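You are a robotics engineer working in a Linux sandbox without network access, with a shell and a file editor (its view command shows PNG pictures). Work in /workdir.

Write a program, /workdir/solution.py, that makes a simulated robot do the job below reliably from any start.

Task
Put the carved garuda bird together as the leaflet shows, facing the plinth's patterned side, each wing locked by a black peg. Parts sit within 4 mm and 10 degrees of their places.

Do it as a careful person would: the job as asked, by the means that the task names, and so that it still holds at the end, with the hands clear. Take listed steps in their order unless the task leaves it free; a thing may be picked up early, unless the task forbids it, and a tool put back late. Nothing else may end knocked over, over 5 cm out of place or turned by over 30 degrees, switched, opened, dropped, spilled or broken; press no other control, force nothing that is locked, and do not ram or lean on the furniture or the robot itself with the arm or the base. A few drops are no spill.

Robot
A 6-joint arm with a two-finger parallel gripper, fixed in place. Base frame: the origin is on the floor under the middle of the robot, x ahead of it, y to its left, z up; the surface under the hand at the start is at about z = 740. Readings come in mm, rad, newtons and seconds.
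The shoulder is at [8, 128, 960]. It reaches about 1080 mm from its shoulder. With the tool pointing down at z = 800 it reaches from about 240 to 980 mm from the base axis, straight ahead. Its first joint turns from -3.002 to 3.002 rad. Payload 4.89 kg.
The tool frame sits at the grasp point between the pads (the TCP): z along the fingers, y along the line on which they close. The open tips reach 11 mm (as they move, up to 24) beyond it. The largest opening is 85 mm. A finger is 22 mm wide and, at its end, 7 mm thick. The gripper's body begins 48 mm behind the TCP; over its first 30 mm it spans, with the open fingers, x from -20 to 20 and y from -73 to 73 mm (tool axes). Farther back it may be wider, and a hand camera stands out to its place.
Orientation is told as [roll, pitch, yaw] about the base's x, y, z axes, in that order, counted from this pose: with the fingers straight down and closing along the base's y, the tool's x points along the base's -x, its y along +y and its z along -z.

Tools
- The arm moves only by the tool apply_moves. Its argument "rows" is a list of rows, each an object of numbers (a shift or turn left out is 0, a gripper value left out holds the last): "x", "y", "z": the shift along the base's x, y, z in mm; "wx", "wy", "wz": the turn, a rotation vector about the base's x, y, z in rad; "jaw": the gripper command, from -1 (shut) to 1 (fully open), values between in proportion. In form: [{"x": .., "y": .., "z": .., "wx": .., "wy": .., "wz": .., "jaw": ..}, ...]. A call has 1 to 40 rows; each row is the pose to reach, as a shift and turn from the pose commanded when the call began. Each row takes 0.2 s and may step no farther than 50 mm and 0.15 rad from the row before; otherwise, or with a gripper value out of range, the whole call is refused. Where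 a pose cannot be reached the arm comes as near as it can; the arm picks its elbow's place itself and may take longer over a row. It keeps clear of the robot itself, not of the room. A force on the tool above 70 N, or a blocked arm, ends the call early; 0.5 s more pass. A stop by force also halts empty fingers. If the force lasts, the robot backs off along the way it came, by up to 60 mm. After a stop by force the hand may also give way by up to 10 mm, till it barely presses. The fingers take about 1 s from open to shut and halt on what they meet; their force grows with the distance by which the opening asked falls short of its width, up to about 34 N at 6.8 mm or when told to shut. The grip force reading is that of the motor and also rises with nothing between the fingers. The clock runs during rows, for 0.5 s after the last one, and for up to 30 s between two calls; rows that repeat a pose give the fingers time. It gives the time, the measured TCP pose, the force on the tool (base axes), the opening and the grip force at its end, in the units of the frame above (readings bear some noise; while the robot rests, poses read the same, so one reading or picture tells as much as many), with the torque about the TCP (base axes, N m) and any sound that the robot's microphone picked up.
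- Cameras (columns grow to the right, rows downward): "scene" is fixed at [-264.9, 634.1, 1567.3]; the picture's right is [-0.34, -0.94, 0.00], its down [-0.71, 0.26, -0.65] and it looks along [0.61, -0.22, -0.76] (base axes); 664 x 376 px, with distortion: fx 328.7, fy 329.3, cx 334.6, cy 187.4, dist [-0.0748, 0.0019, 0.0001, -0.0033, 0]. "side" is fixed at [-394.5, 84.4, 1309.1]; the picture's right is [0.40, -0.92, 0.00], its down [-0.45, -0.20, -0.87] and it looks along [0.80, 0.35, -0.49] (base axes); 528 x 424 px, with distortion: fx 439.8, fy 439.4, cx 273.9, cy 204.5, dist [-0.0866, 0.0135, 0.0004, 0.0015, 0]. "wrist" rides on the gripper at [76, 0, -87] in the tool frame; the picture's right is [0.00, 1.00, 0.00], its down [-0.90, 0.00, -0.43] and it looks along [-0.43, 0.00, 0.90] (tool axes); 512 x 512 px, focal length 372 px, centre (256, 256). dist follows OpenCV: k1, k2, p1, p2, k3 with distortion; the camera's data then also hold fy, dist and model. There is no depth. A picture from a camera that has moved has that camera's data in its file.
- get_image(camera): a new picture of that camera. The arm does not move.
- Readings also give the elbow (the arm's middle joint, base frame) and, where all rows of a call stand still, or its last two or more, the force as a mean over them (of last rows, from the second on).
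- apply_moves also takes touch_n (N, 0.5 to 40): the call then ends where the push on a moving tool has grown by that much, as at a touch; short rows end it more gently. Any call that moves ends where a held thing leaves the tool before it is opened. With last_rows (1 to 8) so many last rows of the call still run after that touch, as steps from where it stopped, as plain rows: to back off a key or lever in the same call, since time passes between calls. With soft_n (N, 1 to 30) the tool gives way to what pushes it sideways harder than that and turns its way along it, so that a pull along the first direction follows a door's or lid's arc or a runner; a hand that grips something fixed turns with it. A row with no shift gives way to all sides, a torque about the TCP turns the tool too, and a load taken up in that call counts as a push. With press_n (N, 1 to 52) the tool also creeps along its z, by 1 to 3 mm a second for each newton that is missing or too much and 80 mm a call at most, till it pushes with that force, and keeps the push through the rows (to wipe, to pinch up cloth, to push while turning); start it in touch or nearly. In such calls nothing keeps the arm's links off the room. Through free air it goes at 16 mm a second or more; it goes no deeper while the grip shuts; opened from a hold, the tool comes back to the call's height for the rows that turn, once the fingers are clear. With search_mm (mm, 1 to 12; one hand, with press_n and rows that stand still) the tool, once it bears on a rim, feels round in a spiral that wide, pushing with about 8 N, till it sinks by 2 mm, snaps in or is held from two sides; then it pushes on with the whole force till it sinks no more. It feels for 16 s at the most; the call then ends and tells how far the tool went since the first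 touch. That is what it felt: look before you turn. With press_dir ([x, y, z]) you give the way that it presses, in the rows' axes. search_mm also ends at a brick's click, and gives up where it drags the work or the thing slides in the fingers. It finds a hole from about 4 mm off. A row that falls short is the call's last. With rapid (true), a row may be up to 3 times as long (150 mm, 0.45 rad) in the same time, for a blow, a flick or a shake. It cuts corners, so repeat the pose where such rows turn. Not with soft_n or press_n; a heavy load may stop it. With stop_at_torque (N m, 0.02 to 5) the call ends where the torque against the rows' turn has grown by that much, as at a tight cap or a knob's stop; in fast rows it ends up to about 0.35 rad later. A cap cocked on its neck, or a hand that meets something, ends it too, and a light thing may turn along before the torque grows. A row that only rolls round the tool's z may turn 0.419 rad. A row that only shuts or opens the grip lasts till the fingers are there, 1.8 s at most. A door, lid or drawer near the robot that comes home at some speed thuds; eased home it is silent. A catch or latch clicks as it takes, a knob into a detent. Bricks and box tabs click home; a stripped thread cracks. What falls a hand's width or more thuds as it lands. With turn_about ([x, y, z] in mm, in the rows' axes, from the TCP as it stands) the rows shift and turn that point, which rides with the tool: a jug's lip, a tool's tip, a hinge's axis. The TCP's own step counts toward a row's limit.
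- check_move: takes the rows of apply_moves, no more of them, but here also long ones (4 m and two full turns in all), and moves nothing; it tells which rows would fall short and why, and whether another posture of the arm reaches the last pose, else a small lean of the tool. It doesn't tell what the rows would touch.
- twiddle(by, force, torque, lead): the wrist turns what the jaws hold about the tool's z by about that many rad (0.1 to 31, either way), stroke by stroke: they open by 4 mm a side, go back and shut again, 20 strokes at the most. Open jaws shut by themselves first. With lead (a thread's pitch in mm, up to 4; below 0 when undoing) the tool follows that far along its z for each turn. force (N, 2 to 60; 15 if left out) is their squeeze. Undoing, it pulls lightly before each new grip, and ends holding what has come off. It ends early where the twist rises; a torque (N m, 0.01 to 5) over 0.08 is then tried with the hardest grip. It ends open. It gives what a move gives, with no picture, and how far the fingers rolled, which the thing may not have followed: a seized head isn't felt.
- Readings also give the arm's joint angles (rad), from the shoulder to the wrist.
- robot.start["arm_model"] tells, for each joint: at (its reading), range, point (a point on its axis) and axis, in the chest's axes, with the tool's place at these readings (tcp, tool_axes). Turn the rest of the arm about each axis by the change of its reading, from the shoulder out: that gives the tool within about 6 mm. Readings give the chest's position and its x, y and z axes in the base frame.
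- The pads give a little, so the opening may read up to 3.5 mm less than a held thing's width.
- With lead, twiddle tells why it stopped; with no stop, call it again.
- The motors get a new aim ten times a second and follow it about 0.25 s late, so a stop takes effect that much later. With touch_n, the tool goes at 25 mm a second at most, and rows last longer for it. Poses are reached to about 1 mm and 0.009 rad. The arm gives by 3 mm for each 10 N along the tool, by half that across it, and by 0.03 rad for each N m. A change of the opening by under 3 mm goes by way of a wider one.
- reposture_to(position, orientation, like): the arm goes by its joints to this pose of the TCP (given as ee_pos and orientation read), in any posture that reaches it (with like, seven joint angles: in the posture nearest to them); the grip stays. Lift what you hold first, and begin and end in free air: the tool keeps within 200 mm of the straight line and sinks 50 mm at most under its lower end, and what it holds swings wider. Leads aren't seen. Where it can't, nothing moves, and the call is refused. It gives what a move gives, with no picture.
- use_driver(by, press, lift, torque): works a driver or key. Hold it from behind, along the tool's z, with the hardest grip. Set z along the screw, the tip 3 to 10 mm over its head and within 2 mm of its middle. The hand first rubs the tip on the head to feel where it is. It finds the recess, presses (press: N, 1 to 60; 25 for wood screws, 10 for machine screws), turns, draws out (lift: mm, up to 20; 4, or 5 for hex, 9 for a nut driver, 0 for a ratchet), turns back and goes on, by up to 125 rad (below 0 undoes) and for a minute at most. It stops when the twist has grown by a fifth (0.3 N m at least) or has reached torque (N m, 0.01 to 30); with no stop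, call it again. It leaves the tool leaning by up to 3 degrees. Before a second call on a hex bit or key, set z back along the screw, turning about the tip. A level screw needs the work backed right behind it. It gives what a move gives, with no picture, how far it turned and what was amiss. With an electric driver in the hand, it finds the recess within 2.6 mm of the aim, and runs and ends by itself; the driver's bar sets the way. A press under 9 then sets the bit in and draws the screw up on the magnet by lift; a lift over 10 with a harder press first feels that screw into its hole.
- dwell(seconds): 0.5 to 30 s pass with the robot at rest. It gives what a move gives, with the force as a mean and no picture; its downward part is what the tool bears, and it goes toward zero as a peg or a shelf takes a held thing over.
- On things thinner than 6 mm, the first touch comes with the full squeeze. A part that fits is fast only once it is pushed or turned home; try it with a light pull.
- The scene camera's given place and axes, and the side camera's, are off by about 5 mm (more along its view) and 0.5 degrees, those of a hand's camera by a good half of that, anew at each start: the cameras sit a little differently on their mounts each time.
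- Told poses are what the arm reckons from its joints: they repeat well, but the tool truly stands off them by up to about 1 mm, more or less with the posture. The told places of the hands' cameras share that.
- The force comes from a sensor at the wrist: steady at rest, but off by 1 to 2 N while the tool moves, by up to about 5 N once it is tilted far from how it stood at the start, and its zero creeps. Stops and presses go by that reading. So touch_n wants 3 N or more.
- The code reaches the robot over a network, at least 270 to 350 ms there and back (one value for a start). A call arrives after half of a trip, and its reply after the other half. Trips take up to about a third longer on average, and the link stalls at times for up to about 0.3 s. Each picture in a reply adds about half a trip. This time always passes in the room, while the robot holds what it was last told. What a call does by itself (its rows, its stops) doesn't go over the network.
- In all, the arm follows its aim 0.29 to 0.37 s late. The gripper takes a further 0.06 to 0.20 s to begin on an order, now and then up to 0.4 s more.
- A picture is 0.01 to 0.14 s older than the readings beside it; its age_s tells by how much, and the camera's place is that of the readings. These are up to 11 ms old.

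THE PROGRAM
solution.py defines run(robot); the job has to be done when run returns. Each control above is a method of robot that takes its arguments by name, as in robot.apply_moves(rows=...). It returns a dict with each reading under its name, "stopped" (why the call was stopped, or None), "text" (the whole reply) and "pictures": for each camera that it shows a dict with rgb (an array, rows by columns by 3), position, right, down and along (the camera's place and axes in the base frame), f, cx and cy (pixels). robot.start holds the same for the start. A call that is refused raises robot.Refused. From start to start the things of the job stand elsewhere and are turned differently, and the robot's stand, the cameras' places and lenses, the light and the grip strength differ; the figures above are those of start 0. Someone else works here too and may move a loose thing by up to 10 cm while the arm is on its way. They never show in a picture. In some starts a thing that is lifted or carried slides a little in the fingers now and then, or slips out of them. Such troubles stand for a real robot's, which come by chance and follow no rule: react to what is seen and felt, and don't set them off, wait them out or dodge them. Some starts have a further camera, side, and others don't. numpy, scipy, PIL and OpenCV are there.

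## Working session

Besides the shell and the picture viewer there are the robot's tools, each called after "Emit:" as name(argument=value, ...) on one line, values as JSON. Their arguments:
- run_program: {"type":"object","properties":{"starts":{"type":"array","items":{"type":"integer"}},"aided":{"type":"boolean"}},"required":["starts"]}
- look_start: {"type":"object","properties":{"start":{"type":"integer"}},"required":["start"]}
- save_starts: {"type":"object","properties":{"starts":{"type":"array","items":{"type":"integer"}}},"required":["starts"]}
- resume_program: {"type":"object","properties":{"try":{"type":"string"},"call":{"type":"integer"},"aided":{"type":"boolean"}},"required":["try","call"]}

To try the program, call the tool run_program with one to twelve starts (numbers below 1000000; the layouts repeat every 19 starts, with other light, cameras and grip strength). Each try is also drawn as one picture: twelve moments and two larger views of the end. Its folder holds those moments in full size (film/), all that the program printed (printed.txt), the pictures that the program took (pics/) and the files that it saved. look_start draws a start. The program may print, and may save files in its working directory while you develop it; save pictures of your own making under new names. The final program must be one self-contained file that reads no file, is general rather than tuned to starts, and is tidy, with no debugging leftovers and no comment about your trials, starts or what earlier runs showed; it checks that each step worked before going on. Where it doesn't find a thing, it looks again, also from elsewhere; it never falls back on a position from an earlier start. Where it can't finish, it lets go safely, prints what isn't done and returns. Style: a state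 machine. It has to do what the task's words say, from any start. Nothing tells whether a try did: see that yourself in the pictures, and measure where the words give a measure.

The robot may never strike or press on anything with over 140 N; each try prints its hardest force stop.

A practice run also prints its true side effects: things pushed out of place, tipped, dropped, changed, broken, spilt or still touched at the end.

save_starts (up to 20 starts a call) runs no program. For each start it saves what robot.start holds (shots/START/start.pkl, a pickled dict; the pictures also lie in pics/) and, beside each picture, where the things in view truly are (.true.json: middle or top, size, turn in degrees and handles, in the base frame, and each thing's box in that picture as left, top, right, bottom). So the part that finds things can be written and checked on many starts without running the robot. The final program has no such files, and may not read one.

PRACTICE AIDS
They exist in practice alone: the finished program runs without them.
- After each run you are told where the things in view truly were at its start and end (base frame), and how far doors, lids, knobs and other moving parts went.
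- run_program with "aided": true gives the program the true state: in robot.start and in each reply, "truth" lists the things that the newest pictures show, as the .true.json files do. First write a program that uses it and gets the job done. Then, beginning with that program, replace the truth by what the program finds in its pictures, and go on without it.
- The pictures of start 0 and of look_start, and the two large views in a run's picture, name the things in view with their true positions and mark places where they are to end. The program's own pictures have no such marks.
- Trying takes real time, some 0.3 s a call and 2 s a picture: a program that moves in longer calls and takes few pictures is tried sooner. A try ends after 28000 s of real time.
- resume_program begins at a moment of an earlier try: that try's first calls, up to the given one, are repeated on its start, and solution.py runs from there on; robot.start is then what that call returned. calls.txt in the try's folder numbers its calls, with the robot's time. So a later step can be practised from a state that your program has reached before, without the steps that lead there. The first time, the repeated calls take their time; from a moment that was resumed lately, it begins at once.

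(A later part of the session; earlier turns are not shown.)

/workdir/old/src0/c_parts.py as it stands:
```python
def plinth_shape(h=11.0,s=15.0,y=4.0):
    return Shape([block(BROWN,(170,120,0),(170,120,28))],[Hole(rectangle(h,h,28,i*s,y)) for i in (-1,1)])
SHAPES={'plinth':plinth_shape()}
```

```bash
cd /workdir && wc -l src/*.py && cat src/a_geometry.py src/b_shapes.py src/c_parts.py
```

```text
   92 src/a_geometry.py
  184 src/b_shapes.py
  166 src/c_parts.py
   95 src/d_kinematics.py
  220 src/e_pictures.py
  199 src/f_finding.py
  102 src/g_space.py
  142 src/h_grasps.py
  104 src/i_arm.py
  123 src/j_scene.py
 1427 total
import collections
import copy
import enum
import functools
import itertools

import cv2
import numpy as np
from scipy import ndimage
from scipy.spatial import ConvexHull
from scipy.spatial.transform import Rotation

# ----------------------------------------------------------------------------
# Geometry. Poses are 4 x 4 matrices; lengths are in mm and angles in rad.
# ----------------------------------------------------------------------------

EX, EY, EZ = np.eye(3)
DEG = np.pi / 180


def pose(rotation=None, position=(0, 0, 0)):
    out = np.eye(4)
    if rotation is not None:
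        out[:3, :3] = rotation
    out[:3, 3] = position
    return out


def shift(x=0.0, y=0.0, z=0.0):
    return pose(None, (x, y, z))


def turn(vector, about=(0, 0, 0)):
    """The turn by a rotation vector about a point."""
    rotation = cv2.Rodrigues(np.asarray(vector, float))[0]
    return pose(rotation, about - rotation @ about)


def inverse(frame):
    return pose(frame[:3, :3].T, -frame[:3, :3].T @ frame[:3, 3])


def apply(frame, points):
    return np.asarray(points, float) @ frame[:3, :3].T + frame[:3, 3]


def unit(vectors):
    vectors = np.asarray(vectors, float)
    return vectors / np.maximum(np.linalg.norm(vectors, axis=-1, keepdims=True), 1e-12)


def length(vector):
    return float(np.linalg.norm(vector))


def wrap(angle):
    return (angle + np.pi) % (2 * np.pi) - np.pi


def turn_between(start, end):
    """The rotation vector, in base axes, that takes one pose's axes to another's."""
    return Rotation.from_matrix(end[:3, :3] @ start[:3, :3].T).as_rotvec()


def turn_onto(source, target):
    """The shortest rotation vector that takes one direction to another."""
    axis = np.cross(source, target)
    angle = np.arctan2(length(axis), np.dot(source, target))
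    if length(axis) < 1e-9:
        axis = np.cross(source, EY if abs(source[1]) < 0.9 else EX)
    return unit(axis) * angle


def blend(start, end, share):
    rotation = turn(turn_between(start, end) * share)[:3, :3] @ start[:3, :3]
    return pose(rotation, start[:3, 3] + share * (end[:3, 3] - start[:3, 3]))


def yaw_of(frame):
    return np.arctan2(frame[1, 0] - frame[0, 1], frame[0, 0] + frame[1, 1])


def tilt_of(frame):
    return np.arccos(np.clip(frame[2, 2], -1, 1))


def upright(position, yaw):
    return shift(*position) @ turn(yaw * EZ)


def heading(angle):
    return np.array([np.cos(angle), np.sin(angle), 0.0])


# ----------------------------------------------------------------------------
# Shapes: every thing is a set of coloured convex solids with marks on them.
# ----------------------------------------------------------------------------

(BLUE, WOOD, BROWN, RUSSET, RED, GOLD, BLACK, WHITE,
 HOLE, PATTERN, PRINT, ROOM, HAND) = range(13)


class Solid:
    """The convex hull of some points, with its faces and edges."""

    def __init__(self, points, colour):
        points = np.unique(np.round(np.asarray(points, float), 6), axis=0)
        hull = ConvexHull(points)
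        _, first, face = np.unique(np.round(hull.equations, 3) + 0.0, axis=0,
                                   return_index=True, return_inverse=True)
        face = face.ravel()
        self.colour = colour
        self.planes = hull.equations[first]
        self.vertices = points[hull.vertices]
        self.triangles, self.normals = points[hull.simplices], hull.equations[:, :3]
        self.low, self.high = points.min(0), points.max(0)
        ends, sides = [], []
        for i, (corners, neighbours) in enumerate(zip(hull.simplices, hull.neighbors)):
            for k, j in enumerate(neighbours):
                if i < j and face[i] != face[j]:
                    ends.append(points[np.delete(corners, k)])
                    sides.append((face[i], face[j]))
        self.ends, self.sides = np.array(ends), np.array(sides)

    def front(self, eye):
        return self.planes[:, :3] @ eye + self.planes[:, 3] > 1e-6

    def outline(self, eye):
        """The edges that bound the solid as seen from a point."""
        front = self.front(eye)
        return self.ends[front[self.sides[:, 0]] != front[self.sides[:, 1]]]

    def distance(self, points):
        """A lower bound of each point's distance from the solid; below 0 inside."""
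        return (points @ self.planes[:, :3].T + self.planes[:, 3]).max(1)


class Mark:
    """A convex patch on a flat face, such as the mouth of a hole."""

    def __init__(self, rim, normal=EZ, colour=HOLE):
        self.colour = colour
        self.vertices = np.asarray(rim, float)
        self.centre = self.vertices.mean(0)
        self.planes = np.r_[normal, -normal @ self.centre - 0.3][None]
        self.ends = np.stack([self.vertices, np.roll(self.vertices, -1, 0)], 1)
        self.triangles = np.insert(self.ends, 2, self.centre, axis=1)
        self.normals = np.tile(normal, (len(self.ends), 1))

    def front(self, eye):
        return self.planes[:, :3] @ unit(eye - self.centre) > 0.2

    def outline(self, eye):
        return self.ends if self.front(eye).all() else self.ends[:0]


class Shape:
    def __init__(self, solids, marks=()):
        self.solids, self.pieces = list(solids), [*solids, *marks]
        self.vertices = np.vstack([solid.vertices for solid in self.solids])
        self.low, self.high = self.vertices.min(0), self.vertices.max(0)
        self.centre = (self.low + self.high) / 2
        self.radius = np.linalg.norm(self.vertices - self.centre, axis=1).max()

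    def exposed(self, points):
        return np.all([solid.distance(points) > -0.05 for solid in self.solids], axis=0)

    @functools.cache
    def skin(self, count):
        """About so many points spread over the surface, with normals, colours and areas."""
        triangles = np.vstack([piece.triangles for piece in self.pieces])
        normals = np.vstack([piece.normals for piece in self.pieces])
        colours = np.concatenate([[piece.colour] * len(piece.normals) for piece in self.pieces])
        spans = triangles[:, 1:] - triangles[:, :1]
        areas = np.cumsum(np.linalg.norm(np.cross(spans[:, 0], spans[:, 1]), axis=1) / 2)
        index = np.searchsorted(areas, (np.arange(count) + 0.5) * areas[-1] / count)
        shares = np.outer(np.arange(1, count + 1), (0.754878, 0.569840)) % 1
        shares = np.where(shares.sum(1, keepdims=True) > 1, 1 - shares, shares)
        points = triangles[index, 0] + np.einsum('nk,nkd->nd', shares, spans[index])
        keep = self.exposed(points + 0.2 * normals[index])
        return points[keep], normals[index][keep], colours[index][keep], areas[-1] / count

    def cloud(self):
        """Points on the faces and along the edges, close enough to check clearances with."""
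        spacing = np.clip(self.radius / 14, 2.5, 12)
        ends = np.vstack([solid.ends for solid in self.solids])
        edges = [np.linspace(a, b, int(length(b - a) / spacing) + 2) for a, b in ends]
        points = np.vstack([self.vertices, *edges, self.skin(int(self.skin(1)[3] / spacing ** 2))[0]])
        return points[np.unique(np.round(points * 2 / spacing), axis=0, return_index=True)[1]]


def ring(radius, z, x=0.0, y=0.0, radius_y=None, count=24):
    angle = np.arange(count) * 2 * np.pi / count
    return np.c_[x + radius * np.cos(angle), y + (radius_y or radius) * np.sin(angle),
                 np.full(count, z)]


def rectangle(width, depth, z, x=0.0, y=0.0):
    return np.array([(x + i * width / 2, y + j * depth / 2, z)
                     for i, j in ((-1, -1), (1, -1), (1, 1), (-1, 1))])


def block(colour, *layers, x=0.0, y=0.0):
    """A solid through rectangular layers (width, depth, z)."""
    return Solid(np.vstack([rectangle(*layer, x, y) for layer in layers]), colour)


def box(colour, xs, ys, zs):
    return Solid(list(itertools.product(xs, ys, zs)), colour)


def turned(colour, *layers):
    """A solid through round layers (radius, z)."""
    return Solid(np.vstack([ring(*layer) for layer in layers]), colour)


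def oval(colour, *layers, half_width=np.inf):
    """A solid through elliptic layers (half width, half depth, z), cut flat at the sides."""
    points = np.vstack([ring(a, z, radius_y=b, count=32) for a, b, z in layers])
    points[:, 0] = np.clip(points[:, 0], -half_width, half_width)
    return Solid(points, colour)


def rod(colour, start, start_radius, end, end_radius):
    """A tapered rod with round ends."""
    ball = np.vstack([ring(np.cos(a), np.sin(a), count=10) for a in np.array([0, 40, 75]) * DEG])
    ball = apply(turn(turn_onto(EZ, unit(np.subtract(end, start)))), ball)
    return Solid(np.vstack([start - ball * start_radius, end + ball * end_radius]), colour)


def plate(colour, thickness, outline):
    """A flat solid with a convex outline in the x-z plane."""
    return Solid([(x, side * thickness / 2, z) for x, z in outline for side in (-1, 1)], colour)


def prism(colour, width, outline):
    """A solid with a convex outline in the y-z plane."""
    return Solid([(side * width / 2, y, z) for y, z in outline for side in (-1, 1)], colour)


def mirrored(outline):
    return [(-a, b) for a, b in outline]


class Thing:
    """A shape at a pose."""

    def __init__(self, kind, frame, shape=None):
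        self.kind, self.pose = kind, frame
        self.shape = shape or SHAPES[kind]

    @property
    def centre(self):
        return apply(self.pose, self.shape.centre)

    @property
    def vertices(self):
        return apply(self.pose, self.shape.vertices)

    @property
    def cloud(self):
        return apply(self.pose, self.shape.cloud)

    def at(self, frame):
        return Thing(self.kind, frame, self.shape)

    def distance(self, points, within=30.0):
        """The least distance of the points from the thing, up to a limit."""
        def near(body, local):
            return local[((local > body.low - within) & (local < body.high + within)).all(1)]

        points = near(self.shape, apply(inverse(self.pose), points))
        for solid in self.shape.solids if len(points) else ():
            within = solid.distance(near(solid, points)).min(initial=within)
        return within


# ----------------------------------------------------------------------------
# The kit. Each part has z up and its front toward -y, as it sits in the bird.
# ----------------------------------------------------------------------------

TABLE_Z = 740.0
SIDES = (-1, 1)


def tenon(width, depth, height):
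    return block(WOOD, (width - 2, depth - 2, 0), (width, depth, 1.2), (width, depth, height))


def plinth_shape():
    holes = [Mark(rectangle(10.6, 10.6, 28, 15 * side, 5)) for side in SIDES]
    pattern = Mark(rectangle(150, 14, -60, 0, 14)[:, [0, 2, 1]], -EY, PATTERN)
    return Shape([block(BROWN, (170, 120, 0), (170, 120, 28))], [*holes, pattern])


def leg_shape():
    toes = [rod(GOLD, (0, 0, 20.6), 3.7, (x, y, 18.7), 1.9)
            for x, y in ((0, -23), (8, -18), (-8, -18), (0, 13))]
    return Shape([tenon(10, 10, 17.4), *toes,
                  turned(GOLD, (7.9, 17.4), (7.9, 17.8), (4.9, 23.4)),
                  turned(GOLD, (4.9, 23.4), (4.9, 37.6)),
                  turned(RUSSET, (6, 37.6), (9, 45), (11.2, 57), (10, 66.5)),
                  turned(WOOD, (4, 66.5), (4, 78.9), (2.6, 81))])


def body_shape():
    trunk = oval(WOOD, (23.3, 35.7, 0), (27.3, 40.5, 7), (30.2, 44.4, 16), (31.3, 46.7, 30),
                 (29.3, 43.2, 44), (24.1, 36, 56), half_width=28)
    flower = np.vstack([ring(radius, z, y=32.2) for radius, z in ((11, -38), (10.6, -44.8), (4, -47.3))])
    holes = [Mark(rectangle(10.6, 10.6, 56, 0, -20)), Mark(rectangle(16.6, 7.6, 56, 0, 26))]
    for side in SIDES:
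        holes += [Mark(ring(2.85, 56, 18 * side, 4, count=16)),
                  Mark(rectangle(12.7, 12.7, 28 * side, 4, 36.4)[:, [2, 0, 1]], side * EX),
                  Mark(ring(4.2, 0, 15 * side, -2, count=16), -EZ)]
    return Shape([trunk, Solid(flower[:, [0, 2, 1]], GOLD)], holes)


def wing_shape():
    """The origin is in the middle of the peg's hole, and the wing's tip toward +x."""
    stub = np.vstack([rectangle(5, 5, -11.8), rectangle(12.1, 12.1, -7), rectangle(12.1, 12.1, 10.4)])
    root = [(27.4, -15.5), (28.6, 0), (24.7, 12), (16.8, 20.3)]
    blade = [(83.2, -14.5), (97.4, 2), (106.7, 16), (115, 44), (108.6, 82.6), (72.3, 61.8), (36.3, 37.8)]
    return Shape([Solid(stub[:, [2, 0, 1]], WOOD),
                  plate(GOLD, 6.6, [(10.4, -15.7), (10.4, 13.7), *root]),
                  plate(RUSSET, 6.2, root + blade)],
                 [Mark(ring(2.7, 6.05 * side, count=16), side * EZ) for side in SIDES])


def peg_shape():
    return Shape([turned(WOOD, (1.25, 0), (2.55, 2.2), (2.55, 32)),
                  turned(BLACK, (5.85, 32), (5.85, 43), (2.7, 47))])


def tail_shape():
    root = [(11.2, 14), (19.8, 29), (10, 33.5)]
    blade = [(19.8, 29), (34, 54), (37.5, 80), (28.3, 92), (19, 102.6), (0, 109.2)]
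    return Shape([tenon(16, 7, 14), plate(GOLD, 6, root + mirrored(root)),
                  plate(RUSSET, 5.4, blade + mirrored(blade))])


def neck_shape():
    return Shape([tenon(10, 10, 13.7), turned(GOLD, (12.4, 13.7), (12.4, 20.1)),
                  turned(WOOD, (12.3, 20.1), (12.3, 22), (8.9, 30)),
                  turned(WOOD, (8.9, 30), (9.3, 44.4)),
                  block(WOOD, (8, 8, 44.4), (8, 8, 54.3), (6.2, 6.2, 56))])


def head_shape():
    solids = [oval(WOOD, (11.1, 14.9, 0), (14.7, 19, 7), (15.85, 20.25, 16), (14.3, 18.3, 25),
                   (10.1, 13.3, 32)),
              rod(GOLD, (0, -17, 18.2), 7.4, (0, -29.2, 18.3), 5.9),
              rod(GOLD, (0, -29.2, 18.3), 5.7, (0, -36.1, 13.3), 3.9),
              rod(GOLD, (0, -36.1, 13.3), 3.7, (0, -36.7, 6.6), 1.1),
              rod(GOLD, (0, -15, 7), 4.9, (0, -28, 6.2), 2)]
    for side in SIDES:
        solids += [rod(RUSSET, (13.3 * side, 1.9, 14), 4, (12.6 * side, 19.1, 26.1), 1.4),
                   rod(WHITE, (10.1 * side, -8.6, 21.3), 4.7, (11.1 * side, -9.1, 21.3), 4.7)]
    return Shape(solids, [Mark(rectangle(6.6, 14.6, 32)), Mark(rectangle(8.6, 8.6, 0), -EZ)])


def crest_shape():
    root = [(11.2, 11), (8, 16.6), (0, 19.4)]
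    outer = [(0, 11), (11.2, 11), (20.7, 27.9), (15.8, 30.7)]
    inner = [(0, 11), (15.8, 30.7), (12.5, 40), (6.7, 39.8)]
    middle = [(0, 11), (6.7, 39.8), (0, 45.5), (-6.7, 39.8)]
    feathers = [outer, inner, middle, mirrored(inner), mirrored(outer)]
    return Shape([tenon(14, 6, 11), plate(GOLD, 6.5, root + mirrored(root)),
                  *[plate(RED, 6.2, feather) for feather in feathers]])


def leg_holder_shape():
    holes = [Mark(rectangle(11.2, 11.2, 22, x, 42.5)) for x in (-75, 0, 75)]
    holes += [Mark(ring(3, 22, x, -42.5, count=12)) for x in (-80, -25)]
    return Shape([block(WOOD, (220, 145, 0), (220, 145, 22))],
                 [*holes, Mark(rectangle(15, 7, 22, 75, -42.5))])


def wing_holder_shape():
    slots = [Mark(rectangle(91, 8.4, 12, 56, -45)), Mark(rectangle(91, 8.4, 12, -40, 50)),
             Mark(rectangle(17, 8, 26, -90, -50))]
    return Shape([block(WOOD, (250, 150, 0), (250, 150, 12)),
                  block(WOOD, (44, 36, 12), (44, 36, 26), x=-90, y=-50)], slots)


def leaflet_shape():
    return Shape([prism(PRINT, 420, [(-96, 0), (-93, 0), (47, 265), (50, 263)]),
                  prism(PRINT, 340, [(-90, 0), (96, 0), (-90, 2), (96, 2)])])


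SHAPES = {'plinth': plinth_shape(), 'leg': leg_shape(), 'body': body_shape(),
          'wing': wing_shape(), 'peg': peg_shape(), 'tail': tail_shape(), 'neck': neck_shape(),
          'head': head_shape(), 'crest': crest_shape(), 'leg holder': leg_holder_shape(),
          'wing holder': wing_holder_shape(), 'leaflet': leaflet_shape()}
FURNITURE = ('plinth', 'wing holder', 'leg holder', 'leaflet')
PARTS = ('wing', 'wing', 'tail', 'body', 'head', 'leg', 'leg', 'neck', 'crest', 'peg', 'peg')
SYMMETRY = {'peg': 36, 'tail': 2, 'neck': 4, 'crest': 2}


def same_poses(kind, frame):
    """All the poses in which a part is just the same as in this one."""
    count = SYMMETRY.get(kind, 1)
    return [frame @ turn(2 * np.pi * k / count * EZ) for k in range(count)]


def nearest_same(kind, frame, other):
    return max(same_poses(kind, frame), key=lambda same: (same * other)[:3, :3].sum())


class Place:
    """Where a part sits in its parent, which way it goes in, and how deep."""

    def __init__(self, name, parent, seat, depth, way=-EZ, tip=(0, 0, 0)):
        self.name, self.kind, self.parent = name, name.split()[-1], parent
        self.seat, self.depth, self.way, self.tip = seat, depth, way, np.array(tip, float)

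    def drawn_out(self, frame, distance):
        return frame @ shift(*-self.way * distance)

    def misfit(self, frame, goal):
        """How far a part is short of its goal, how far beside its way there, and how skew."""
        goal = nearest_same(self.kind, goal, frame)
        offset = self.tip - apply(inverse(goal) @ frame, self.tip)
        gap = offset @ self.way
        skew = inverse(goal) @ frame
        angle = tilt_of(skew) if self.kind == 'peg' else length(turn_between(goal, frame))
        return gap, length(offset - gap * self.way), angle


# The leaflet's steps, in their order.
PLACES = {place.name: place for place in (
    Place('left leg', 'plinth', shift(15, 5, 11), 17),
    Place('right leg', 'plinth', shift(-15, 5, 11), 17),
    Place('body', 'plinth', shift(0, 7, 77), 15),
    Place('left wing', 'body', upright((18, 4, 36.4), 0), 22, -EX, (-12, 0, 0)),
    Place('right wing', 'body', upright((-18, 4, 36.4), np.pi), 22, -EX, (-12, 0, 0)),
    Place('left peg', 'body', shift(18, 4, 24), 32),
    Place('right peg', 'body', shift(-18, 4, 24), 32),
    Place('tail', 'body', shift(0, 26, 42), 14),
    Place('neck', 'body', shift(0, -20, 42.3), 13.7),
    Place('head', 'neck', shift(0, 0, 44.4), 11.6),
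    Place('crest', 'head', upright((0, 0, 21), np.pi / 2), 11))}
```

```bash
cd /workdir && cat src/d_kinematics.py src/e_pictures.py
```

```text
# ----------------------------------------------------------------------------
# The robot's own build.
# ----------------------------------------------------------------------------

BASE = np.array([60.0, 0.0, 960.0])
UPPER_ARM, FOREARM, WRIST_SIDE, WRIST_DROP, TOOL_LENGTH = 425.0, 392.0, 134.0, 100.0, 242.0
JOINT_LOW = np.array([-2.9, -1.6, 0.25, -1.1, 0.35, -3.02])
JOINT_HIGH = np.array([2.9, 1.9, 2.8, 4.7, 2.8, 3.02])
FLANGE = pose([[-1, 0, 0], [0, 0, 1], [0, 1, 0]], (0, TOOL_LENGTH, 0))
DOWN = pose(np.diag([-1.0, 1.0, -1.0]))
CAMERA_MOUNT = shift(76.25, 0, -86.85) @ turn(-0.445 * EY) @ turn(90 * DEG * EZ)
WIDE_OPEN = 85
STAND = Thing('stand', np.eye(4), Shape([box(HAND, (-250, 150), (-100, 100), (810, 862))]))


def finger_tip(opening):
    """How far the finger tips reach beyond the TCP."""
    return np.sqrt(57.15 ** 2 - (opening / 2 - 4.9) ** 2) - 32.5


@functools.cache
def hand_shape(opening):
    """The gripper and its camera in the tool's frame."""
    pad, tip = opening / 2, finger_tip(opening)
    links = [(22, [(pad, tip), (pad + 7, tip), (pad + 7, tip - 38), (pad, tip - 38)]),
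             (15, [(pad + 6, tip - 5), (pad + 11, tip - 5), (pad + 13, tip - 11),
                   (pad + 13, tip - 44), (pad + 6, tip - 44)]),
             (27, [(pad + 3, tip - 41), (pad + 29, tip - 44), (pad + 32, tip - 50), (pad + 3, tip - 54)]),
             (39, [(pad + 2, tip - 52), (pad + 13, tip - 50), (20, -80), (7, -77)]),
             (27, [(pad + 31, tip - 47), (pad + 19, tip - 52), (30, -83),
                   (61 + pad / 5, -58 - pad * 0.68)])]
    fingers = [prism(HAND, width, side) for width, outline in links
               for side in (outline, mirrored(outline))]
    housing = apply(CAMERA_MOUNT, np.vstack([rectangle(44, 44, -2), rectangle(44, 44, -36)]))
    return Shape([*fingers, block(HAND, (40, 76, -50), (40, 76, -78)),
                  turned(HAND, (40, -72), (46, -150), (46, -230)),
                  box(HAND, (-60, 0), (-20, 20), (-190, -100)),
                  Solid(np.vstack([housing, rectangle(10, 24, -145, 35)]), HAND)])


def hand_at(tool, opening):
    return Thing('hand', tool, hand_shape(round(opening)))


def arm_frames(joints):
    """The frames at the elbow, at the forearm's end, in the wrist and at the TCP."""
    elbow = shift(*BASE) @ turn(joints[0] * EZ) @ turn(joints[1] * EY) @ shift(z=UPPER_ARM)
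    forearm = elbow @ turn(joints[2] * EY) @ shift(z=FOREARM) @ turn(-joints[3] * EY)
    wrist = forearm @ shift(WRIST_DROP, WRIST_SIDE) @ turn(-joints[4] * EX)
    return elbow, forearm, wrist, wrist @ turn(joints[5] * EY) @ FLANGE


def joints_for(tool):
    """The joint angles, elbow up, that reach a pose of the tool; None if there are none."""
    wrist = tool[:3, 3] - TOOL_LENGTH * tool[:3, 2] - BASE
    radius = length(wrist[:2])
    if radius < WRIST_SIDE + 50:
        return None
    pan = np.arctan2(wrist[1], wrist[0]) - np.arcsin(WRIST_SIDE / radius)
    back = turn(-pan * EZ)
    wrist, axis = apply(back, wrist), apply(back, tool[:3, 2])
    bend, pitch = np.arccos(np.clip(axis[1], -1, 1)), np.arctan2(-axis[0], -axis[2])
    x, z = wrist[0] - WRIST_DROP * np.cos(pitch), wrist[2] + WRIST_DROP * np.sin(pitch)
    cosine = (x * x + z * z - UPPER_ARM ** 2 - FOREARM ** 2) / (2 * UPPER_ARM * FOREARM)
    if abs(cosine) > 1:
        return None
    elbow = np.arccos(cosine)
    lift = np.arctan2(x, z) - np.arctan2(FOREARM * np.sin(elbow), UPPER_ARM + FOREARM * cosine)
    rest = turn(bend * EX) @ turn(-pitch * EY) @ back @ tool @ inverse(FLANGE)
    joints = np.array([pan, lift, elbow, lift + elbow - pitch, bend,
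                       np.arctan2(rest[0, 2], rest[0, 0])])
    return joints if ((joints > JOINT_LOW) & (joints < JOINT_HIGH)).all() else None


def arm_links(joints):
    """The middle lines of the shoulder and upper arm, the forearm, and the wrist's links."""
    elbow, forearm, wrist, _ = arm_frames(joints)
    shoulder = apply(elbow, [(0, 0, -UPPER_ARM), (0, 150, -UPPER_ARM), (0, 138, 0)])
    return np.array([(BASE - 100 * EZ, BASE), shoulder[:2], shoulder[1:],
                     (elbow[:3, 3], forearm[:3, 3]),
                     apply(forearm, [(0, -20, 0), (0, WRIST_SIDE, 0)]),
                     apply(forearm, [(-25, WRIST_SIDE, 0), (WRIST_DROP, WRIST_SIDE, 0)]),
                     apply(wrist, [(0, -25, 0), (0, 30, 0)])])


def distance_to_lines(points, lines):
    """The least distance between some points and some straight pieces of line."""
    least = np.inf
    for start, end in lines:
        span, offsets = end - start, points - start
        shares = np.clip(offsets @ span / (span @ span), 0, 1)
        least = ((offsets - shares[:, None] * span) ** 2).sum(1).min(initial=least)
    return np.sqrt(least)


# ----------------------------------------------------------------------------
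# Pictures, and what they should show.
# ----------------------------------------------------------------------------

# Each paint runs along a line in the plane of log(red / green) and log(blue / green).
PAINTS = np.array([[(-0.15, 0.14), (-0.28, 0.26)], [(0.14, -0.26), (0.27, -0.47)],
                   [(0.29, -0.20), (0.40, -0.38)], [(0.43, -0.21), (0.64, -0.54)],
                   [(0.50, -0.02), (1.10, -0.13)], [(0.20, -0.63), (0.40, -1.30)],
                   [(0.00, 0.01), (0.07, -0.08)]])
TABLE_HUE = np.array([-0.17, 0.17])
HUE_STEP = 0.012


def ramp(values, zero, one):
    return np.clip((values - zero) / (one - zero), 0, 1)


def hues_of(rgb):
    logs = np.log(cv2.GaussianBlur(rgb.astype(np.float32), (0, 0), 0.7) + 4)
    return logs[..., ::2] - logs[..., 1:2]


def colour_cast(rgb):
    """How far the camera shifts hues, judged by the blue table."""
    hues = hues_of(rgb)
    blue = hues[(hues[..., 1] - hues[..., 0] > 0.15) & (rgb[..., 1] > 50)]
    return np.median(blue, axis=0) - TABLE_HUE if len(blue) > 2000 else np.zeros(2)


@functools.cache
def paint_table():
    """For a grid of hues, how likely each paint is."""
    steps = (np.arange(256) - 127.5) * HUE_STEP
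    hues = np.stack(np.meshgrid(steps, steps, indexing='ij'), -1)[:, :, None] - PAINTS[:, 0]
    spans = PAINTS[:, 1] - PAINTS[:, 0]
    along = np.clip((hues * spans).sum(-1) / (spans ** 2).sum(-1), 0, 1)
    squares = ((hues - along[..., None] * spans) ** 2).sum(-1)
    weights = (1 + squares / 0.12 ** 2) ** -3.0
    return (weights / weights.sum(-1, keepdims=True)).astype(np.float32)


def colour_maps(rgb, cast):
    """For each pixel, from 0 to 255, how well it suits each colour of the shapes."""
    index = np.clip((hues_of(rgb) - cast) / HUE_STEP + 128, 0, 255).astype(int)
    *paints, grey = np.moveaxis(paint_table()[index[..., 0], index[..., 1]], -1, 0)
    light = cv2.GaussianBlur(rgb[..., 0], (0, 0), 0.7)
    around = cv2.morphologyEx(light, cv2.MORPH_CLOSE, np.ones((45, 45), np.uint8))
    white, other = grey * ramp(light, 80, 120), 0.7 * (1 - paints[BLUE])
    maps = [*paints, grey * ramp(light, 130, 80), white,
            ramp(light / (around + 1), 0.8, 0.55) * (1 - paints[BLUE]),
            paints[BROWN] + paints[WOOD] + paints[GOLD],
            other + 0.3 * white, other, np.ones_like(light)]
    return (np.stack(maps, -1) * 255).astype(np.uint8).reshape(-1, len(maps))


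class View:
    """A picture by the hand's camera, with the pose that it was taken from."""

    def __init__(self, picture, opening, mount, cast):
        self.rgb = picture['rgb'].astype(np.float32)
        self.height, self.width = self.rgb.shape[:2]
        self.focal, self.middle = picture['f'], np.array([picture['cx'], picture['cy']]) - 0.5
        axes = Rotation.from_matrix(np.c_[picture['right'], picture['down'], picture['along']])
        self.tool = pose(axes.as_matrix(), picture['position']) @ inverse(CAMERA_MOUNT)
        self.hand = hand_at(self.tool, opening)
        self.pose = self.tool @ mount
        self.maps = colour_maps(self.rgb, cast)

    @property
    def eye(self):
        return self.pose[:3, 3]

    def local(self, points):
        return (points - self.eye) @ self.pose[:3, :3]

    def pixels(self, local):
        return local[..., :2] / np.maximum(local[..., 2:], 1) * self.focal + self.middle

    def project(self, points):
        return self.pixels(self.local(points))

    def index(self, pixels):
        """The nearest pixels' numbers; 0, a pixel that is never used, if out of the picture."""
        column, row = np.moveaxis((pixels + 0.5).astype(np.int32), -1, 0)
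        inside = (column > 0) & (column < self.width) & (row > 0) & (row < self.height)
        return (row * self.width + column) * inside

    def suits(self, index, colours):
        return self.maps.take(index * self.maps.shape[1] + colours) * np.float32(1 / 255)

    def sample(self, pixels):
        return cv2.remap(self.rgb, pixels.astype(np.float32), None, cv2.INTER_CUBIC,
                         borderMode=cv2.BORDER_REPLICATE)


class Canvas:
    """What a view shows if some things are where they are thought to be."""

    NEAREST = 5.0

    def __init__(self, view, things):
        self.view = view
        self.depth = np.full((view.height, view.width), 1e4, np.float32)
        self.colour = np.full(self.depth.shape, ROOM, np.uint8)
        self.draw(view.hand)
        self.depth = cv2.erode(self.depth, np.ones((5, 5), np.uint8))
        self.depth[0, 0] = -1e4
        self.colour[self.depth < 1e4] = HAND
        for thing in things:
            self.draw(thing)

    def plus(self, thing):
        canvas = copy.copy(self)
        canvas.depth, canvas.colour = self.depth.copy(), self.colour.copy()
        canvas.draw(thing)
        return canvas

    def draw(self, thing):
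        view = self.view
        frame = inverse(view.pose) @ thing.pose
        eye = inverse(frame)[:3, 3]
        for piece in thing.shape.pieces:
            rows, columns = self.covered(apply(frame, piece.ends))
            planes = piece.planes[piece.front(eye)]
            if len(rows) and len(planes):
                slopes = -planes[:, :3] @ frame[:3, :3].T / (planes @ np.r_[eye, 1])[:, None]
                rays = (np.array([columns, rows]) - view.middle[:, None]) / view.focal
                nearness = (slopes[:, :2] @ rays + slopes[:, 2:]).min(0)
                depth = 1 / np.maximum(nearness, 1 / apply(frame, piece.vertices)[:, 2].max())
                seen = depth < self.depth[rows, columns]
                self.depth[rows[seen], columns[seen]] = depth[seen]
                self.colour[rows[seen], columns[seen]] = piece.colour

    def covered(self, ends):
        """The rows and columns of the pixels within a convex piece, given its edges."""
        ahead = ends[..., 2] > self.NEAREST
        a, b = np.moveaxis(ends[ahead[:, 0] != ahead[:, 1]], 1, 0)
        cuts = a + (b - a) * (self.NEAREST - a[:, 2:]) / (b - a)[:, 2:]
        corners = self.view.pixels(np.vstack([ends[ahead], cuts]))
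        low = np.maximum(corners.min(0, initial=1e6), 0).astype(int)
        size = np.minimum(corners.max(0, initial=-2) + 2, self.depth.shape[::-1]).astype(int) - low
        if size.min() <= 0:
            return (), ()
        mask = np.zeros(size[::-1], np.uint8)
        cv2.fillConvexPoly(mask, cv2.convexHull(((corners - low) * 8).astype(np.int32)), 1, shift=3)
        return rows + low[1], columns + low[0]

    def surplus(self, index, colours):
        """By how much some colours suit some pixels better than those drawn there."""
        return self.view.suits(index, colours) - self.view.suits(index, self.colour.take(index))

    def shows(self, local, slack=4.0):
        """The pixel numbers of points in the camera's axes, and whether each can be seen."""
        index = self.view.index(self.view.pixels(local))
        return index, self.depth.take(index) > local[..., 2] - slack


class Outline:
    """Points along the edges by which a thing stands out in a view."""

    def __init__(self, thing, backdrop, spacing=3.0):
        self.view = view = backdrop.view
        eye = apply(inverse(thing.pose), view.eye)
        edges = [piece.outline(eye) for piece in thing.shape.pieces]
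        counts = [len(ends) for ends in edges]
        colours = np.repeat([piece.colour for piece in thing.shape.pieces], counts)
        hubs = np.repeat([piece.vertices.mean(0) for piece in thing.shape.pieces], counts, axis=0)
        ends, hubs = apply(thing.pose, np.vstack(edges)), apply(thing.pose, hubs)
        spans = np.diff(view.project(ends), axis=1)[:, 0]
        lengths = np.minimum(np.linalg.norm(spans, axis=1), view.width)
        stations = np.arange(spacing / 2, lengths.sum(), spacing)
        edge = np.searchsorted(np.cumsum(lengths), stations)
        share = ((np.cumsum(lengths)[edge] - stations) / lengths[edge])[:, None]
        points = ends[edge, 0] * share + ends[edge, 1] * (1 - share)
        local = view.local(points)
        pixels, depth = view.pixels(local), local[:, 2]
        normals = unit(spans[edge, ::-1] * (1, -1))
        normals *= np.sign(((pixels - view.project(hubs[edge])) * normals).sum(1))[:, None]

        canvas = backdrop.plus(thing)
        inner, outer = view.index(pixels - 1.5 * normals), view.index(pixels + 2 * normals)
        inside, outside = canvas.colour.take(inner), canvas.colour.take(outer)
        behind = canvas.depth.take(outer) - depth
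        slack = 1 + 4 * depth / view.focal
        keep = ((inside == colours[edge]) & (outside != HAND) & (behind > -slack)
                & ((inside != outside) | (behind > 2 * slack)))
        self.points, self.pixels, self.normals = points[keep], pixels[keep], normals[keep]
        self.inside, self.outside = inside[keep], outside[keep]

    def measure(self, reach):
        """How many pixels farther out the picture has each edge, and how sure that is."""
        view, count = self.view, len(self.points)
        if not count:
            return np.zeros(0), np.zeros(0)
        steps = np.arange(-reach - 3, reach + 3.1, 0.5)
        line = self.pixels[:, None] + self.normals[:, None] * steps[:, None]
        along = (self.normals[:, ::-1] * (1, -1))[:, None]
        shades = sum(view.sample(line + k * along) for k in (-1, 0, 1)) / 3
        slope = np.linalg.norm(ndimage.gaussian_filter1d(shades, 1.2, axis=1, order=1), axis=2)
        index = view.index(line)
        lead = view.suits(index, self.inside[:, None]) - view.suits(index, self.outside[:, None])
        change = ramp(np.roll(lead, 5, axis=1) - np.roll(lead, -5, axis=1), 0.1, 0.8)
        change[self.inside == self.outside] = 0.3 if reach < 4 else 0.0
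        peaks = (slope >= np.roll(slope, 1, axis=1)) & (slope > np.roll(slope, -1, axis=1))
        sure = peaks * change * ramp(slope, 1, 4) * (np.abs(steps) <= reach)
        best = (sure * np.sqrt(slope) * np.exp(-0.5 * (steps / reach) ** 2)).argmax(1)
        before, peak, after = (slope[np.arange(count), best + k] for k in (-1, 0, 1))
        fine = 0.25 * (before - after) / np.minimum(before - 2 * peak + after, -1e-6)
        return steps[best] + np.clip(fine, -0.5, 0.5), sure[np.arange(count), best]

    def rates(self, pivot):
        """Pixels that each edge moves outward for a shift, and for a turn about the pivot."""
        local = self.view.local(self.points)
        inward = (self.normals * local[:, :2]).sum(1) / local[:, 2]
        rate = np.c_[self.normals, -inward] * self.view.focal / local[:, 2:]
        rate = rate @ self.view.pose[:3, :3].T
        return np.c_[rate, np.cross(self.points - pivot, rate)]
```

```bash
cd /workdir && cat src/f_finding.py src/g_space.py
```

```text
# ----------------------------------------------------------------------------
# Finding things: a coarse search by colours, then a close fit to edges.
# ----------------------------------------------------------------------------

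LEAST_LIKENESS = 0.55


class Guess:
    """A thing's expected pose, and how far it may be off in the axes of some frame."""

    def __init__(self, thing, mm=10.0, degrees=20.0, frame=None):
        self.thing = thing
        self.frame = shift(*thing.centre) if frame is None else frame
        self.spread = np.r_[np.broadcast_to(mm, 3), np.broadcast_to(degrees, 3) * DEG]
        self.axes = np.kron(np.eye(2), self.frame[:3, :3])

    def moved(self, change):
        motion = shift(*change[:3]) @ turn(change[3:])
        return self.thing.at(self.frame @ motion @ inverse(self.frame) @ self.thing.pose)


def standing(thing, mm=10.0, degrees=20.0):
    """The guess that a thing stands upright on the table."""
    frame = upright((*thing.pose[:2, 3], TABLE_Z), yaw_of(thing.pose))
    return Guess(thing.at(frame), (mm, mm, 0.3), (0.1, 0.1, degrees), frame)


def robust_step(rates, offsets, sure, scale, change, spread):
    """The step that brings edges onto the picture's, heeding neither strays nor wild moves."""
    step = np.zeros(len(change))
    for _ in range(5):
        weights = sure / (1 + ((offsets - rates @ step) / scale) ** 2)
        matrix = rates.T @ (rates * weights[:, None]) + np.diag(spread ** -2.0)
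        step = np.linalg.solve(matrix, rates.T @ (weights * offsets) - change / spread ** 2)
    return step


def fit(guess, backdrops, reaches=(7, 5, 3, 2)):
    """The thing, moved from the guess till its outline lies on the pictures' edges."""
    change = np.zeros(6)
    for reach in reaches:
        outlines = [Outline(guess.moved(change), backdrop) for backdrop in backdrops]
        pivot = apply(guess.frame, change[:3])
        rates = np.vstack([outline.rates(pivot) for outline in outlines]) @ guess.axes
        offsets, sure = np.hstack([outline.measure(reach) for outline in outlines])
        change += robust_step(rates, offsets, sure, reach / 3, change, guess.spread)
    return guess.moved(change)


def likeness(thing, backdrops):
    """From 0 to 1, how well the pictures show both the thing's colours and its edges."""
    points, normals, colours, _ = thing.shape.skin(1500)
    points, normals = apply(thing.pose, points), normals @ thing.pose[:3, :3].T
    suits, found = [], []
    for backdrop in backdrops:
        view = backdrop.view
        index, seen = backdrop.plus(thing).shows(view.local(points), 2.0)
        seen &= (unit(view.eye - points) * normals).sum(1) > 0.3
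        suits.extend(view.suits(index, colours)[seen])
        outline = Outline(thing, backdrop)
        offsets, sure = outline.measure(3)
        found.extend((sure / (1 + (offsets / 2) ** 2))[outline.inside != outline.outside])
    return np.sqrt(sum(suits) / (len(suits) + 5) * sum(found) / (len(found) + 3))


def gains(shape, rotations, centres, backdrops, count):
    """For many poses of a shape: the area, in square mm, that it explains in the pictures."""
    points, normals, colours, area = shape.skin(count)
    points, normals = (points - shape.centre).astype(np.float32), normals.astype(np.float32)
    total = np.zeros(len(centres))
    for backdrop in backdrops:
        view = backdrop.view
        turns = (np.swapaxes(rotations, 1, 2) @ view.pose[:3, :3]).astype(np.float32)
        middles = view.local(centres).astype(np.float32)
        index, seen = backdrop.shows(points @ turns + middles[:, None])
        facing = np.maximum(-np.einsum('nij,nj->ni', turns, unit(middles)) @ normals.T, 0)
        total += (backdrop.surplus(index, colours) * seen * facing).sum(1)
    return total * area


def likely_spots(shape, backdrops, spots, count):
    """The few of these spots where the pictures show most of a shape's colours unexplained."""
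    colours = shape.skin(1500)[2]
    total, seen_in = np.zeros(len(spots)), np.full(len(spots), 0.7)
    for backdrop in backdrops:
        view = backdrop.view
        index, seen = backdrop.shows(view.local(spots))
        if not seen.any():
            continue
        size = int(0.8 * shape.radius * view.focal / np.median(view.local(spots[seen])[:, 2]))
        for colour in set(colours) - {HOLE, PATTERN, WHITE}:
            spare = ramp(backdrop.surplus(np.arange(len(view.maps)), colour), 0.4, 0.9)
            spare = cv2.blur(cv2.blur(spare.reshape(view.height, -1), (size, size)), (size, size))
            total += np.sqrt(np.mean(colours == colour) * np.abs(spare.take(index))) * seen
        seen_in += seen
    merit, chosen = total / seen_in, []
    while len(chosen) < count and merit.max() > 0.03:
        chosen.append(spots[merit.argmax()])
        merit[np.linalg.norm((spots - chosen[-1])[:, :2], axis=1) < 0.8 * shape.radius] = 0
    return chosen


@functools.cache
def trial_rotations(level):
    """Rotations spread over all ways to lie, or over all ways to stand level."""
    ups = [EZ] if level else [up for up in itertools.product((-1, 0, 1), repeat=3) if any(up)]
    return np.array([(turn(yaw * DEG * EZ) @ turn(turn_onto(unit(up), EZ)))[:3, :3]
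                     for up in ups for yaw in range(0, 360, 15)])


def climb(kind, rotations, centres, backdrops, sizes, count):
    """Better many poses at once by ever smaller random steps; gives them best first."""
    shape, random, tries = SHAPES[kind], np.random.default_rng(0), 16
    free = np.array([1, 1, 0, 0, 0, 1]) if kind in FURNITURE else np.ones(6)
    for size in sizes:
        steps = random.normal(size=(len(centres), tries, 6)) * size * free
        steps *= random.random(steps.shape) < 0.6
        steps[:, 0] = 0
        steps = steps.reshape(-1, 6)
        rotations = Rotation.from_rotvec(steps[:, 3:]).as_matrix() @ np.repeat(rotations, tries, 0)
        centres = np.repeat(centres, tries, 0) + steps[:, :3] * shape.radius / 2
        lowest = (rotations[:, 2] @ (shape.vertices - shape.centre).T).min(1)
        centres[:, 2] = np.maximum(centres[:, 2], TABLE_Z - 1 - lowest)
        merit = gains(shape, rotations, centres, backdrops, count)
        best = merit.reshape(-1, tries).argmax(1) + np.arange(0, len(merit), tries)
        best = best[np.argsort(-merit[best])]
        rotations, centres = rotations[best], centres[best]
    return rotations, centres


def rough_poses(kind, backdrops, spot):
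    """A few things of a kind near a spot, in the poses that suit the pictures' colours best."""
    shape = SHAPES[kind]
    rotations = trial_rotations(kind in FURNITURE)
    centres = np.tile(spot, (len(rotations), 1))
    best = np.argsort(-gains(shape, rotations, centres, backdrops, 150))[:48]
    rotations, centres = climb(kind, rotations[best], centres[best], backdrops, [0.25] * 5, 150)
    rotations, centres = climb(kind, rotations[:12], centres[:12], backdrops,
                               np.geomspace(0.2, 0.02, 12), 400)
    return [Thing(kind, pose(rotation, centre) @ shift(*-shape.centre))
            for rotation, centre in zip(rotations, centres)]


def gain_of(thing, backdrops):
    return gains(thing.shape, thing.pose[None, :3, :3], thing.centre[None], backdrops, 1500)[0]


HALF_TURNS = [np.pi * axis for axis in (EX, EY, EZ)]
LOOK_ALIKE_TURNS = {'plinth': [np.pi * EZ], 'leg holder': [np.pi * EZ],
                    'wing holder': [np.pi * EZ], 'body': HALF_TURNS,
                    'leg': [angle * DEG * EZ for angle in (-25, 25)],
                    'neck': [angle * DEG * EZ for angle in (18, 36, 54, 72)],
                    'head': [angle * DEG * EY for angle in (-30, 30, 180)]}


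def settle(thing, backdrops):
    """Fit a thing freely; if it then stands on the table, fit it as standing."""
    if thing.kind in FURNITURE:
        return fit(standing(thing), backdrops, (12, 7, 5, 3))
    thing = fit(Guess(thing), backdrops)
    if tilt_of(thing.pose) < 6 * DEG and abs(thing.pose[2, 3] - TABLE_Z) < 2.5:
        thing = fit(standing(thing), backdrops, (3, 2))
    return thing


def best_look_alike(thing, backdrops):
    """Of a pose and those that are easily taken for it, the one that fits best."""
    turns = [np.zeros(3), *LOOK_ALIKE_TURNS.get(thing.kind, ())]
    fits = [settle(thing.at(thing.pose @ turn(vector, thing.shape.centre)), backdrops)
            for vector in turns]
    return max(fits, key=lambda other: likeness(other, backdrops))


def showing(backdrops, point, count=4):
    """The backdrops whose views have a point nearest to their middles."""
    inside = [backdrop for backdrop in backdrops if backdrop.view.index(backdrop.view.project(point))]
    return sorted(inside, key=lambda backdrop: -unit(backdrop.view.local(point))[2])[:count]


def search(kind, backdrops, places, tries=4):
    """The thing of a kind, over one of these places on the table, that explains most."""
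    shape = SHAPES[kind]
    heights = [shape.centre[2]] if kind in FURNITURE else np.arange(5, 30 + shape.radius, 10)
    spots = np.vstack([np.c_[places, np.full(len(places), TABLE_Z + z)] for z in heights])
    rough = []
    for spot in likely_spots(shape, backdrops, spots, tries):
        near = showing(backdrops, spot)
        thing = rough_poses(kind, near, spot)[0]
        rough.append((gain_of(thing, near) / (len(near) + 0.5), thing, near))
    best, most = None, 0.0
    for gain, thing, near in sorted(rough, key=lambda entry: -entry[0]):
        if gain > most:
            thing = best_look_alike(thing, near)
            merit = likeness(thing, near)
            if merit > LEAST_LIKENESS and gain * merit ** 3 > most:
                best, most = thing, gain * merit ** 3
    return best


# ----------------------------------------------------------------------------
# Free space, and ways through it.
# ----------------------------------------------------------------------------

CARRY_HEIGHT = TABLE_Z + 110


def line(start, end, step):
    """Poses from just after the start to the end, near enough to each other to be rows."""
    count = max(length((end - start)[:3, 3]) / step, length(turn_between(start, end)) / 0.14)
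    count = max(1, int(np.ceil(count)))
    return [blend(start, end, k / count) for k in range(1, count + 1)]


def sweep(start, end, straightness, step):
    """Poses that turn as the joints would turn, on a more or less straight way."""
    first, last = joints_for(start), joints_for(end)
    if first is None or last is None:
        return None
    count = int(max(length((end - start)[:3, 3]) / step, np.abs(last - first).max() / 0.12)) + 1
    poses = [start]
    for share in np.arange(1, count + 1) / count:
        frame = arm_frames(first + share * (last - first))[3]
        frame[:3, 3] += straightness * (blend(start, end, share) - frame)[:3, 3]
        poses += line(poses[-1], frame, step)
    return poses[1:]


def raised(frame, height):
    return shift(z=max(0.0, height - frame[2, 3])) @ frame


class Space:
    """The room that some things on the table leave to the arm."""

    def __init__(self, table, things):
        nothing = np.zeros((0, 3))
        self.fine = np.vstack([nothing, *[t.cloud for t in things if t.kind != 'leaflet']])
        self.coarse = np.vstack([STAND.cloud, *[t.cloud for t in things if t.kind == 'leaflet']])
        self.sparse = np.vstack([self.fine[::12], self.coarse[::3]])
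        # Walls may stand anywhere beyond the table and the robot's own place.
        floor = np.vstack([table.vertices, ring(480, 0, *BASE[:2])])[:, :2]
        self.walls = ConvexHull(floor).equations

    def to_walls(self, points):
        return -(points[:, :2] @ self.walls[:, :2].T + self.walls[:, 2]).max()

    def reaches(self, tool, margin=15.0):
        """Whether the arm gets to a pose, clear of the room, the things and itself."""
        joints = joints_for(tool)
        if joints is None:
            return False
        links = arm_links(joints)
        wrist = links[4:].reshape(-1, 3)
        hand = hand_at(tool, WIDE_OPEN).vertices
        return margin < min(self.to_walls(wrist) - 45, wrist[:, 2].min() - TABLE_Z - 45,
                            distance_to_lines(hand, links[:3]) - 65,
                            distance_to_lines(wrist, links[:3]) - 110,
                            distance_to_lines(hand, links[3:4]) - 45,
                            distance_to_lines(self.sparse, links[3:]) - 45)

    def clearance(self, thing, within=25.0):
        return min(thing.distance(self.fine, within), thing.distance(self.coarse, within + 12) - 12)

    def passes(self, poses, load, margin, height=TABLE_Z):
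        """Whether the things that ride on the tool stay clear all along some poses."""
        for tool in poses:
            for thing in load:
                thing = thing.at(tool @ thing.pose)
                if thing.vertices[:, 2].min() < height or self.clearance(thing, margin) < margin:
                    return False
        return all(self.reaches(tool, 5.0) for tool in poses)

    def ways(self, start, end, load, step):
        """Clear ways from one pose to another, up, across and down, the lowest first."""
        far = length((end - start)[:2, 3]) > 150
        floor = CARRY_HEIGHT if far else TABLE_Z + 20
        heights = np.arange(min(start[2, 3], end[2, 3]), TABLE_Z + 480, 25)
        for straightness, height in itertools.product((1.0, 0.5, 0.0), heights):
            first, last = raised(start, height), raised(end, height)
            across = sweep(first, last, straightness, step)
            if across and self.passes([first, *across], load, 18.0, floor):
                up = line(start, first, step) if first[2, 3] > start[2, 3] else []
                down = line(last, end, step) if last[2, 3] > end[2, 3] else []
                if self.passes(up + down, load, 1.0):
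                    yield up + across + down


def vantage(target, distance, azimuth, elevation):
    """The tool's pose from which the camera looks at a point, with the fingers above it."""
    along = heading(azimuth) * np.cos(elevation) - EZ * np.sin(elevation)
    right = heading(azimuth + np.pi / 2)
    camera = pose(np.c_[right, np.cross(along, right), along], target - along * distance)
    return camera @ inverse(CAMERA_MOUNT)


def effort(start, end):
    """Roughly how long it takes to go between two poses that are both in reach."""
    first, last = joints_for(start), joints_for(end)
    return 0.0 if first is None else np.abs(last - first) @ (2, 2, 1, 0.5, 1, 1)
```

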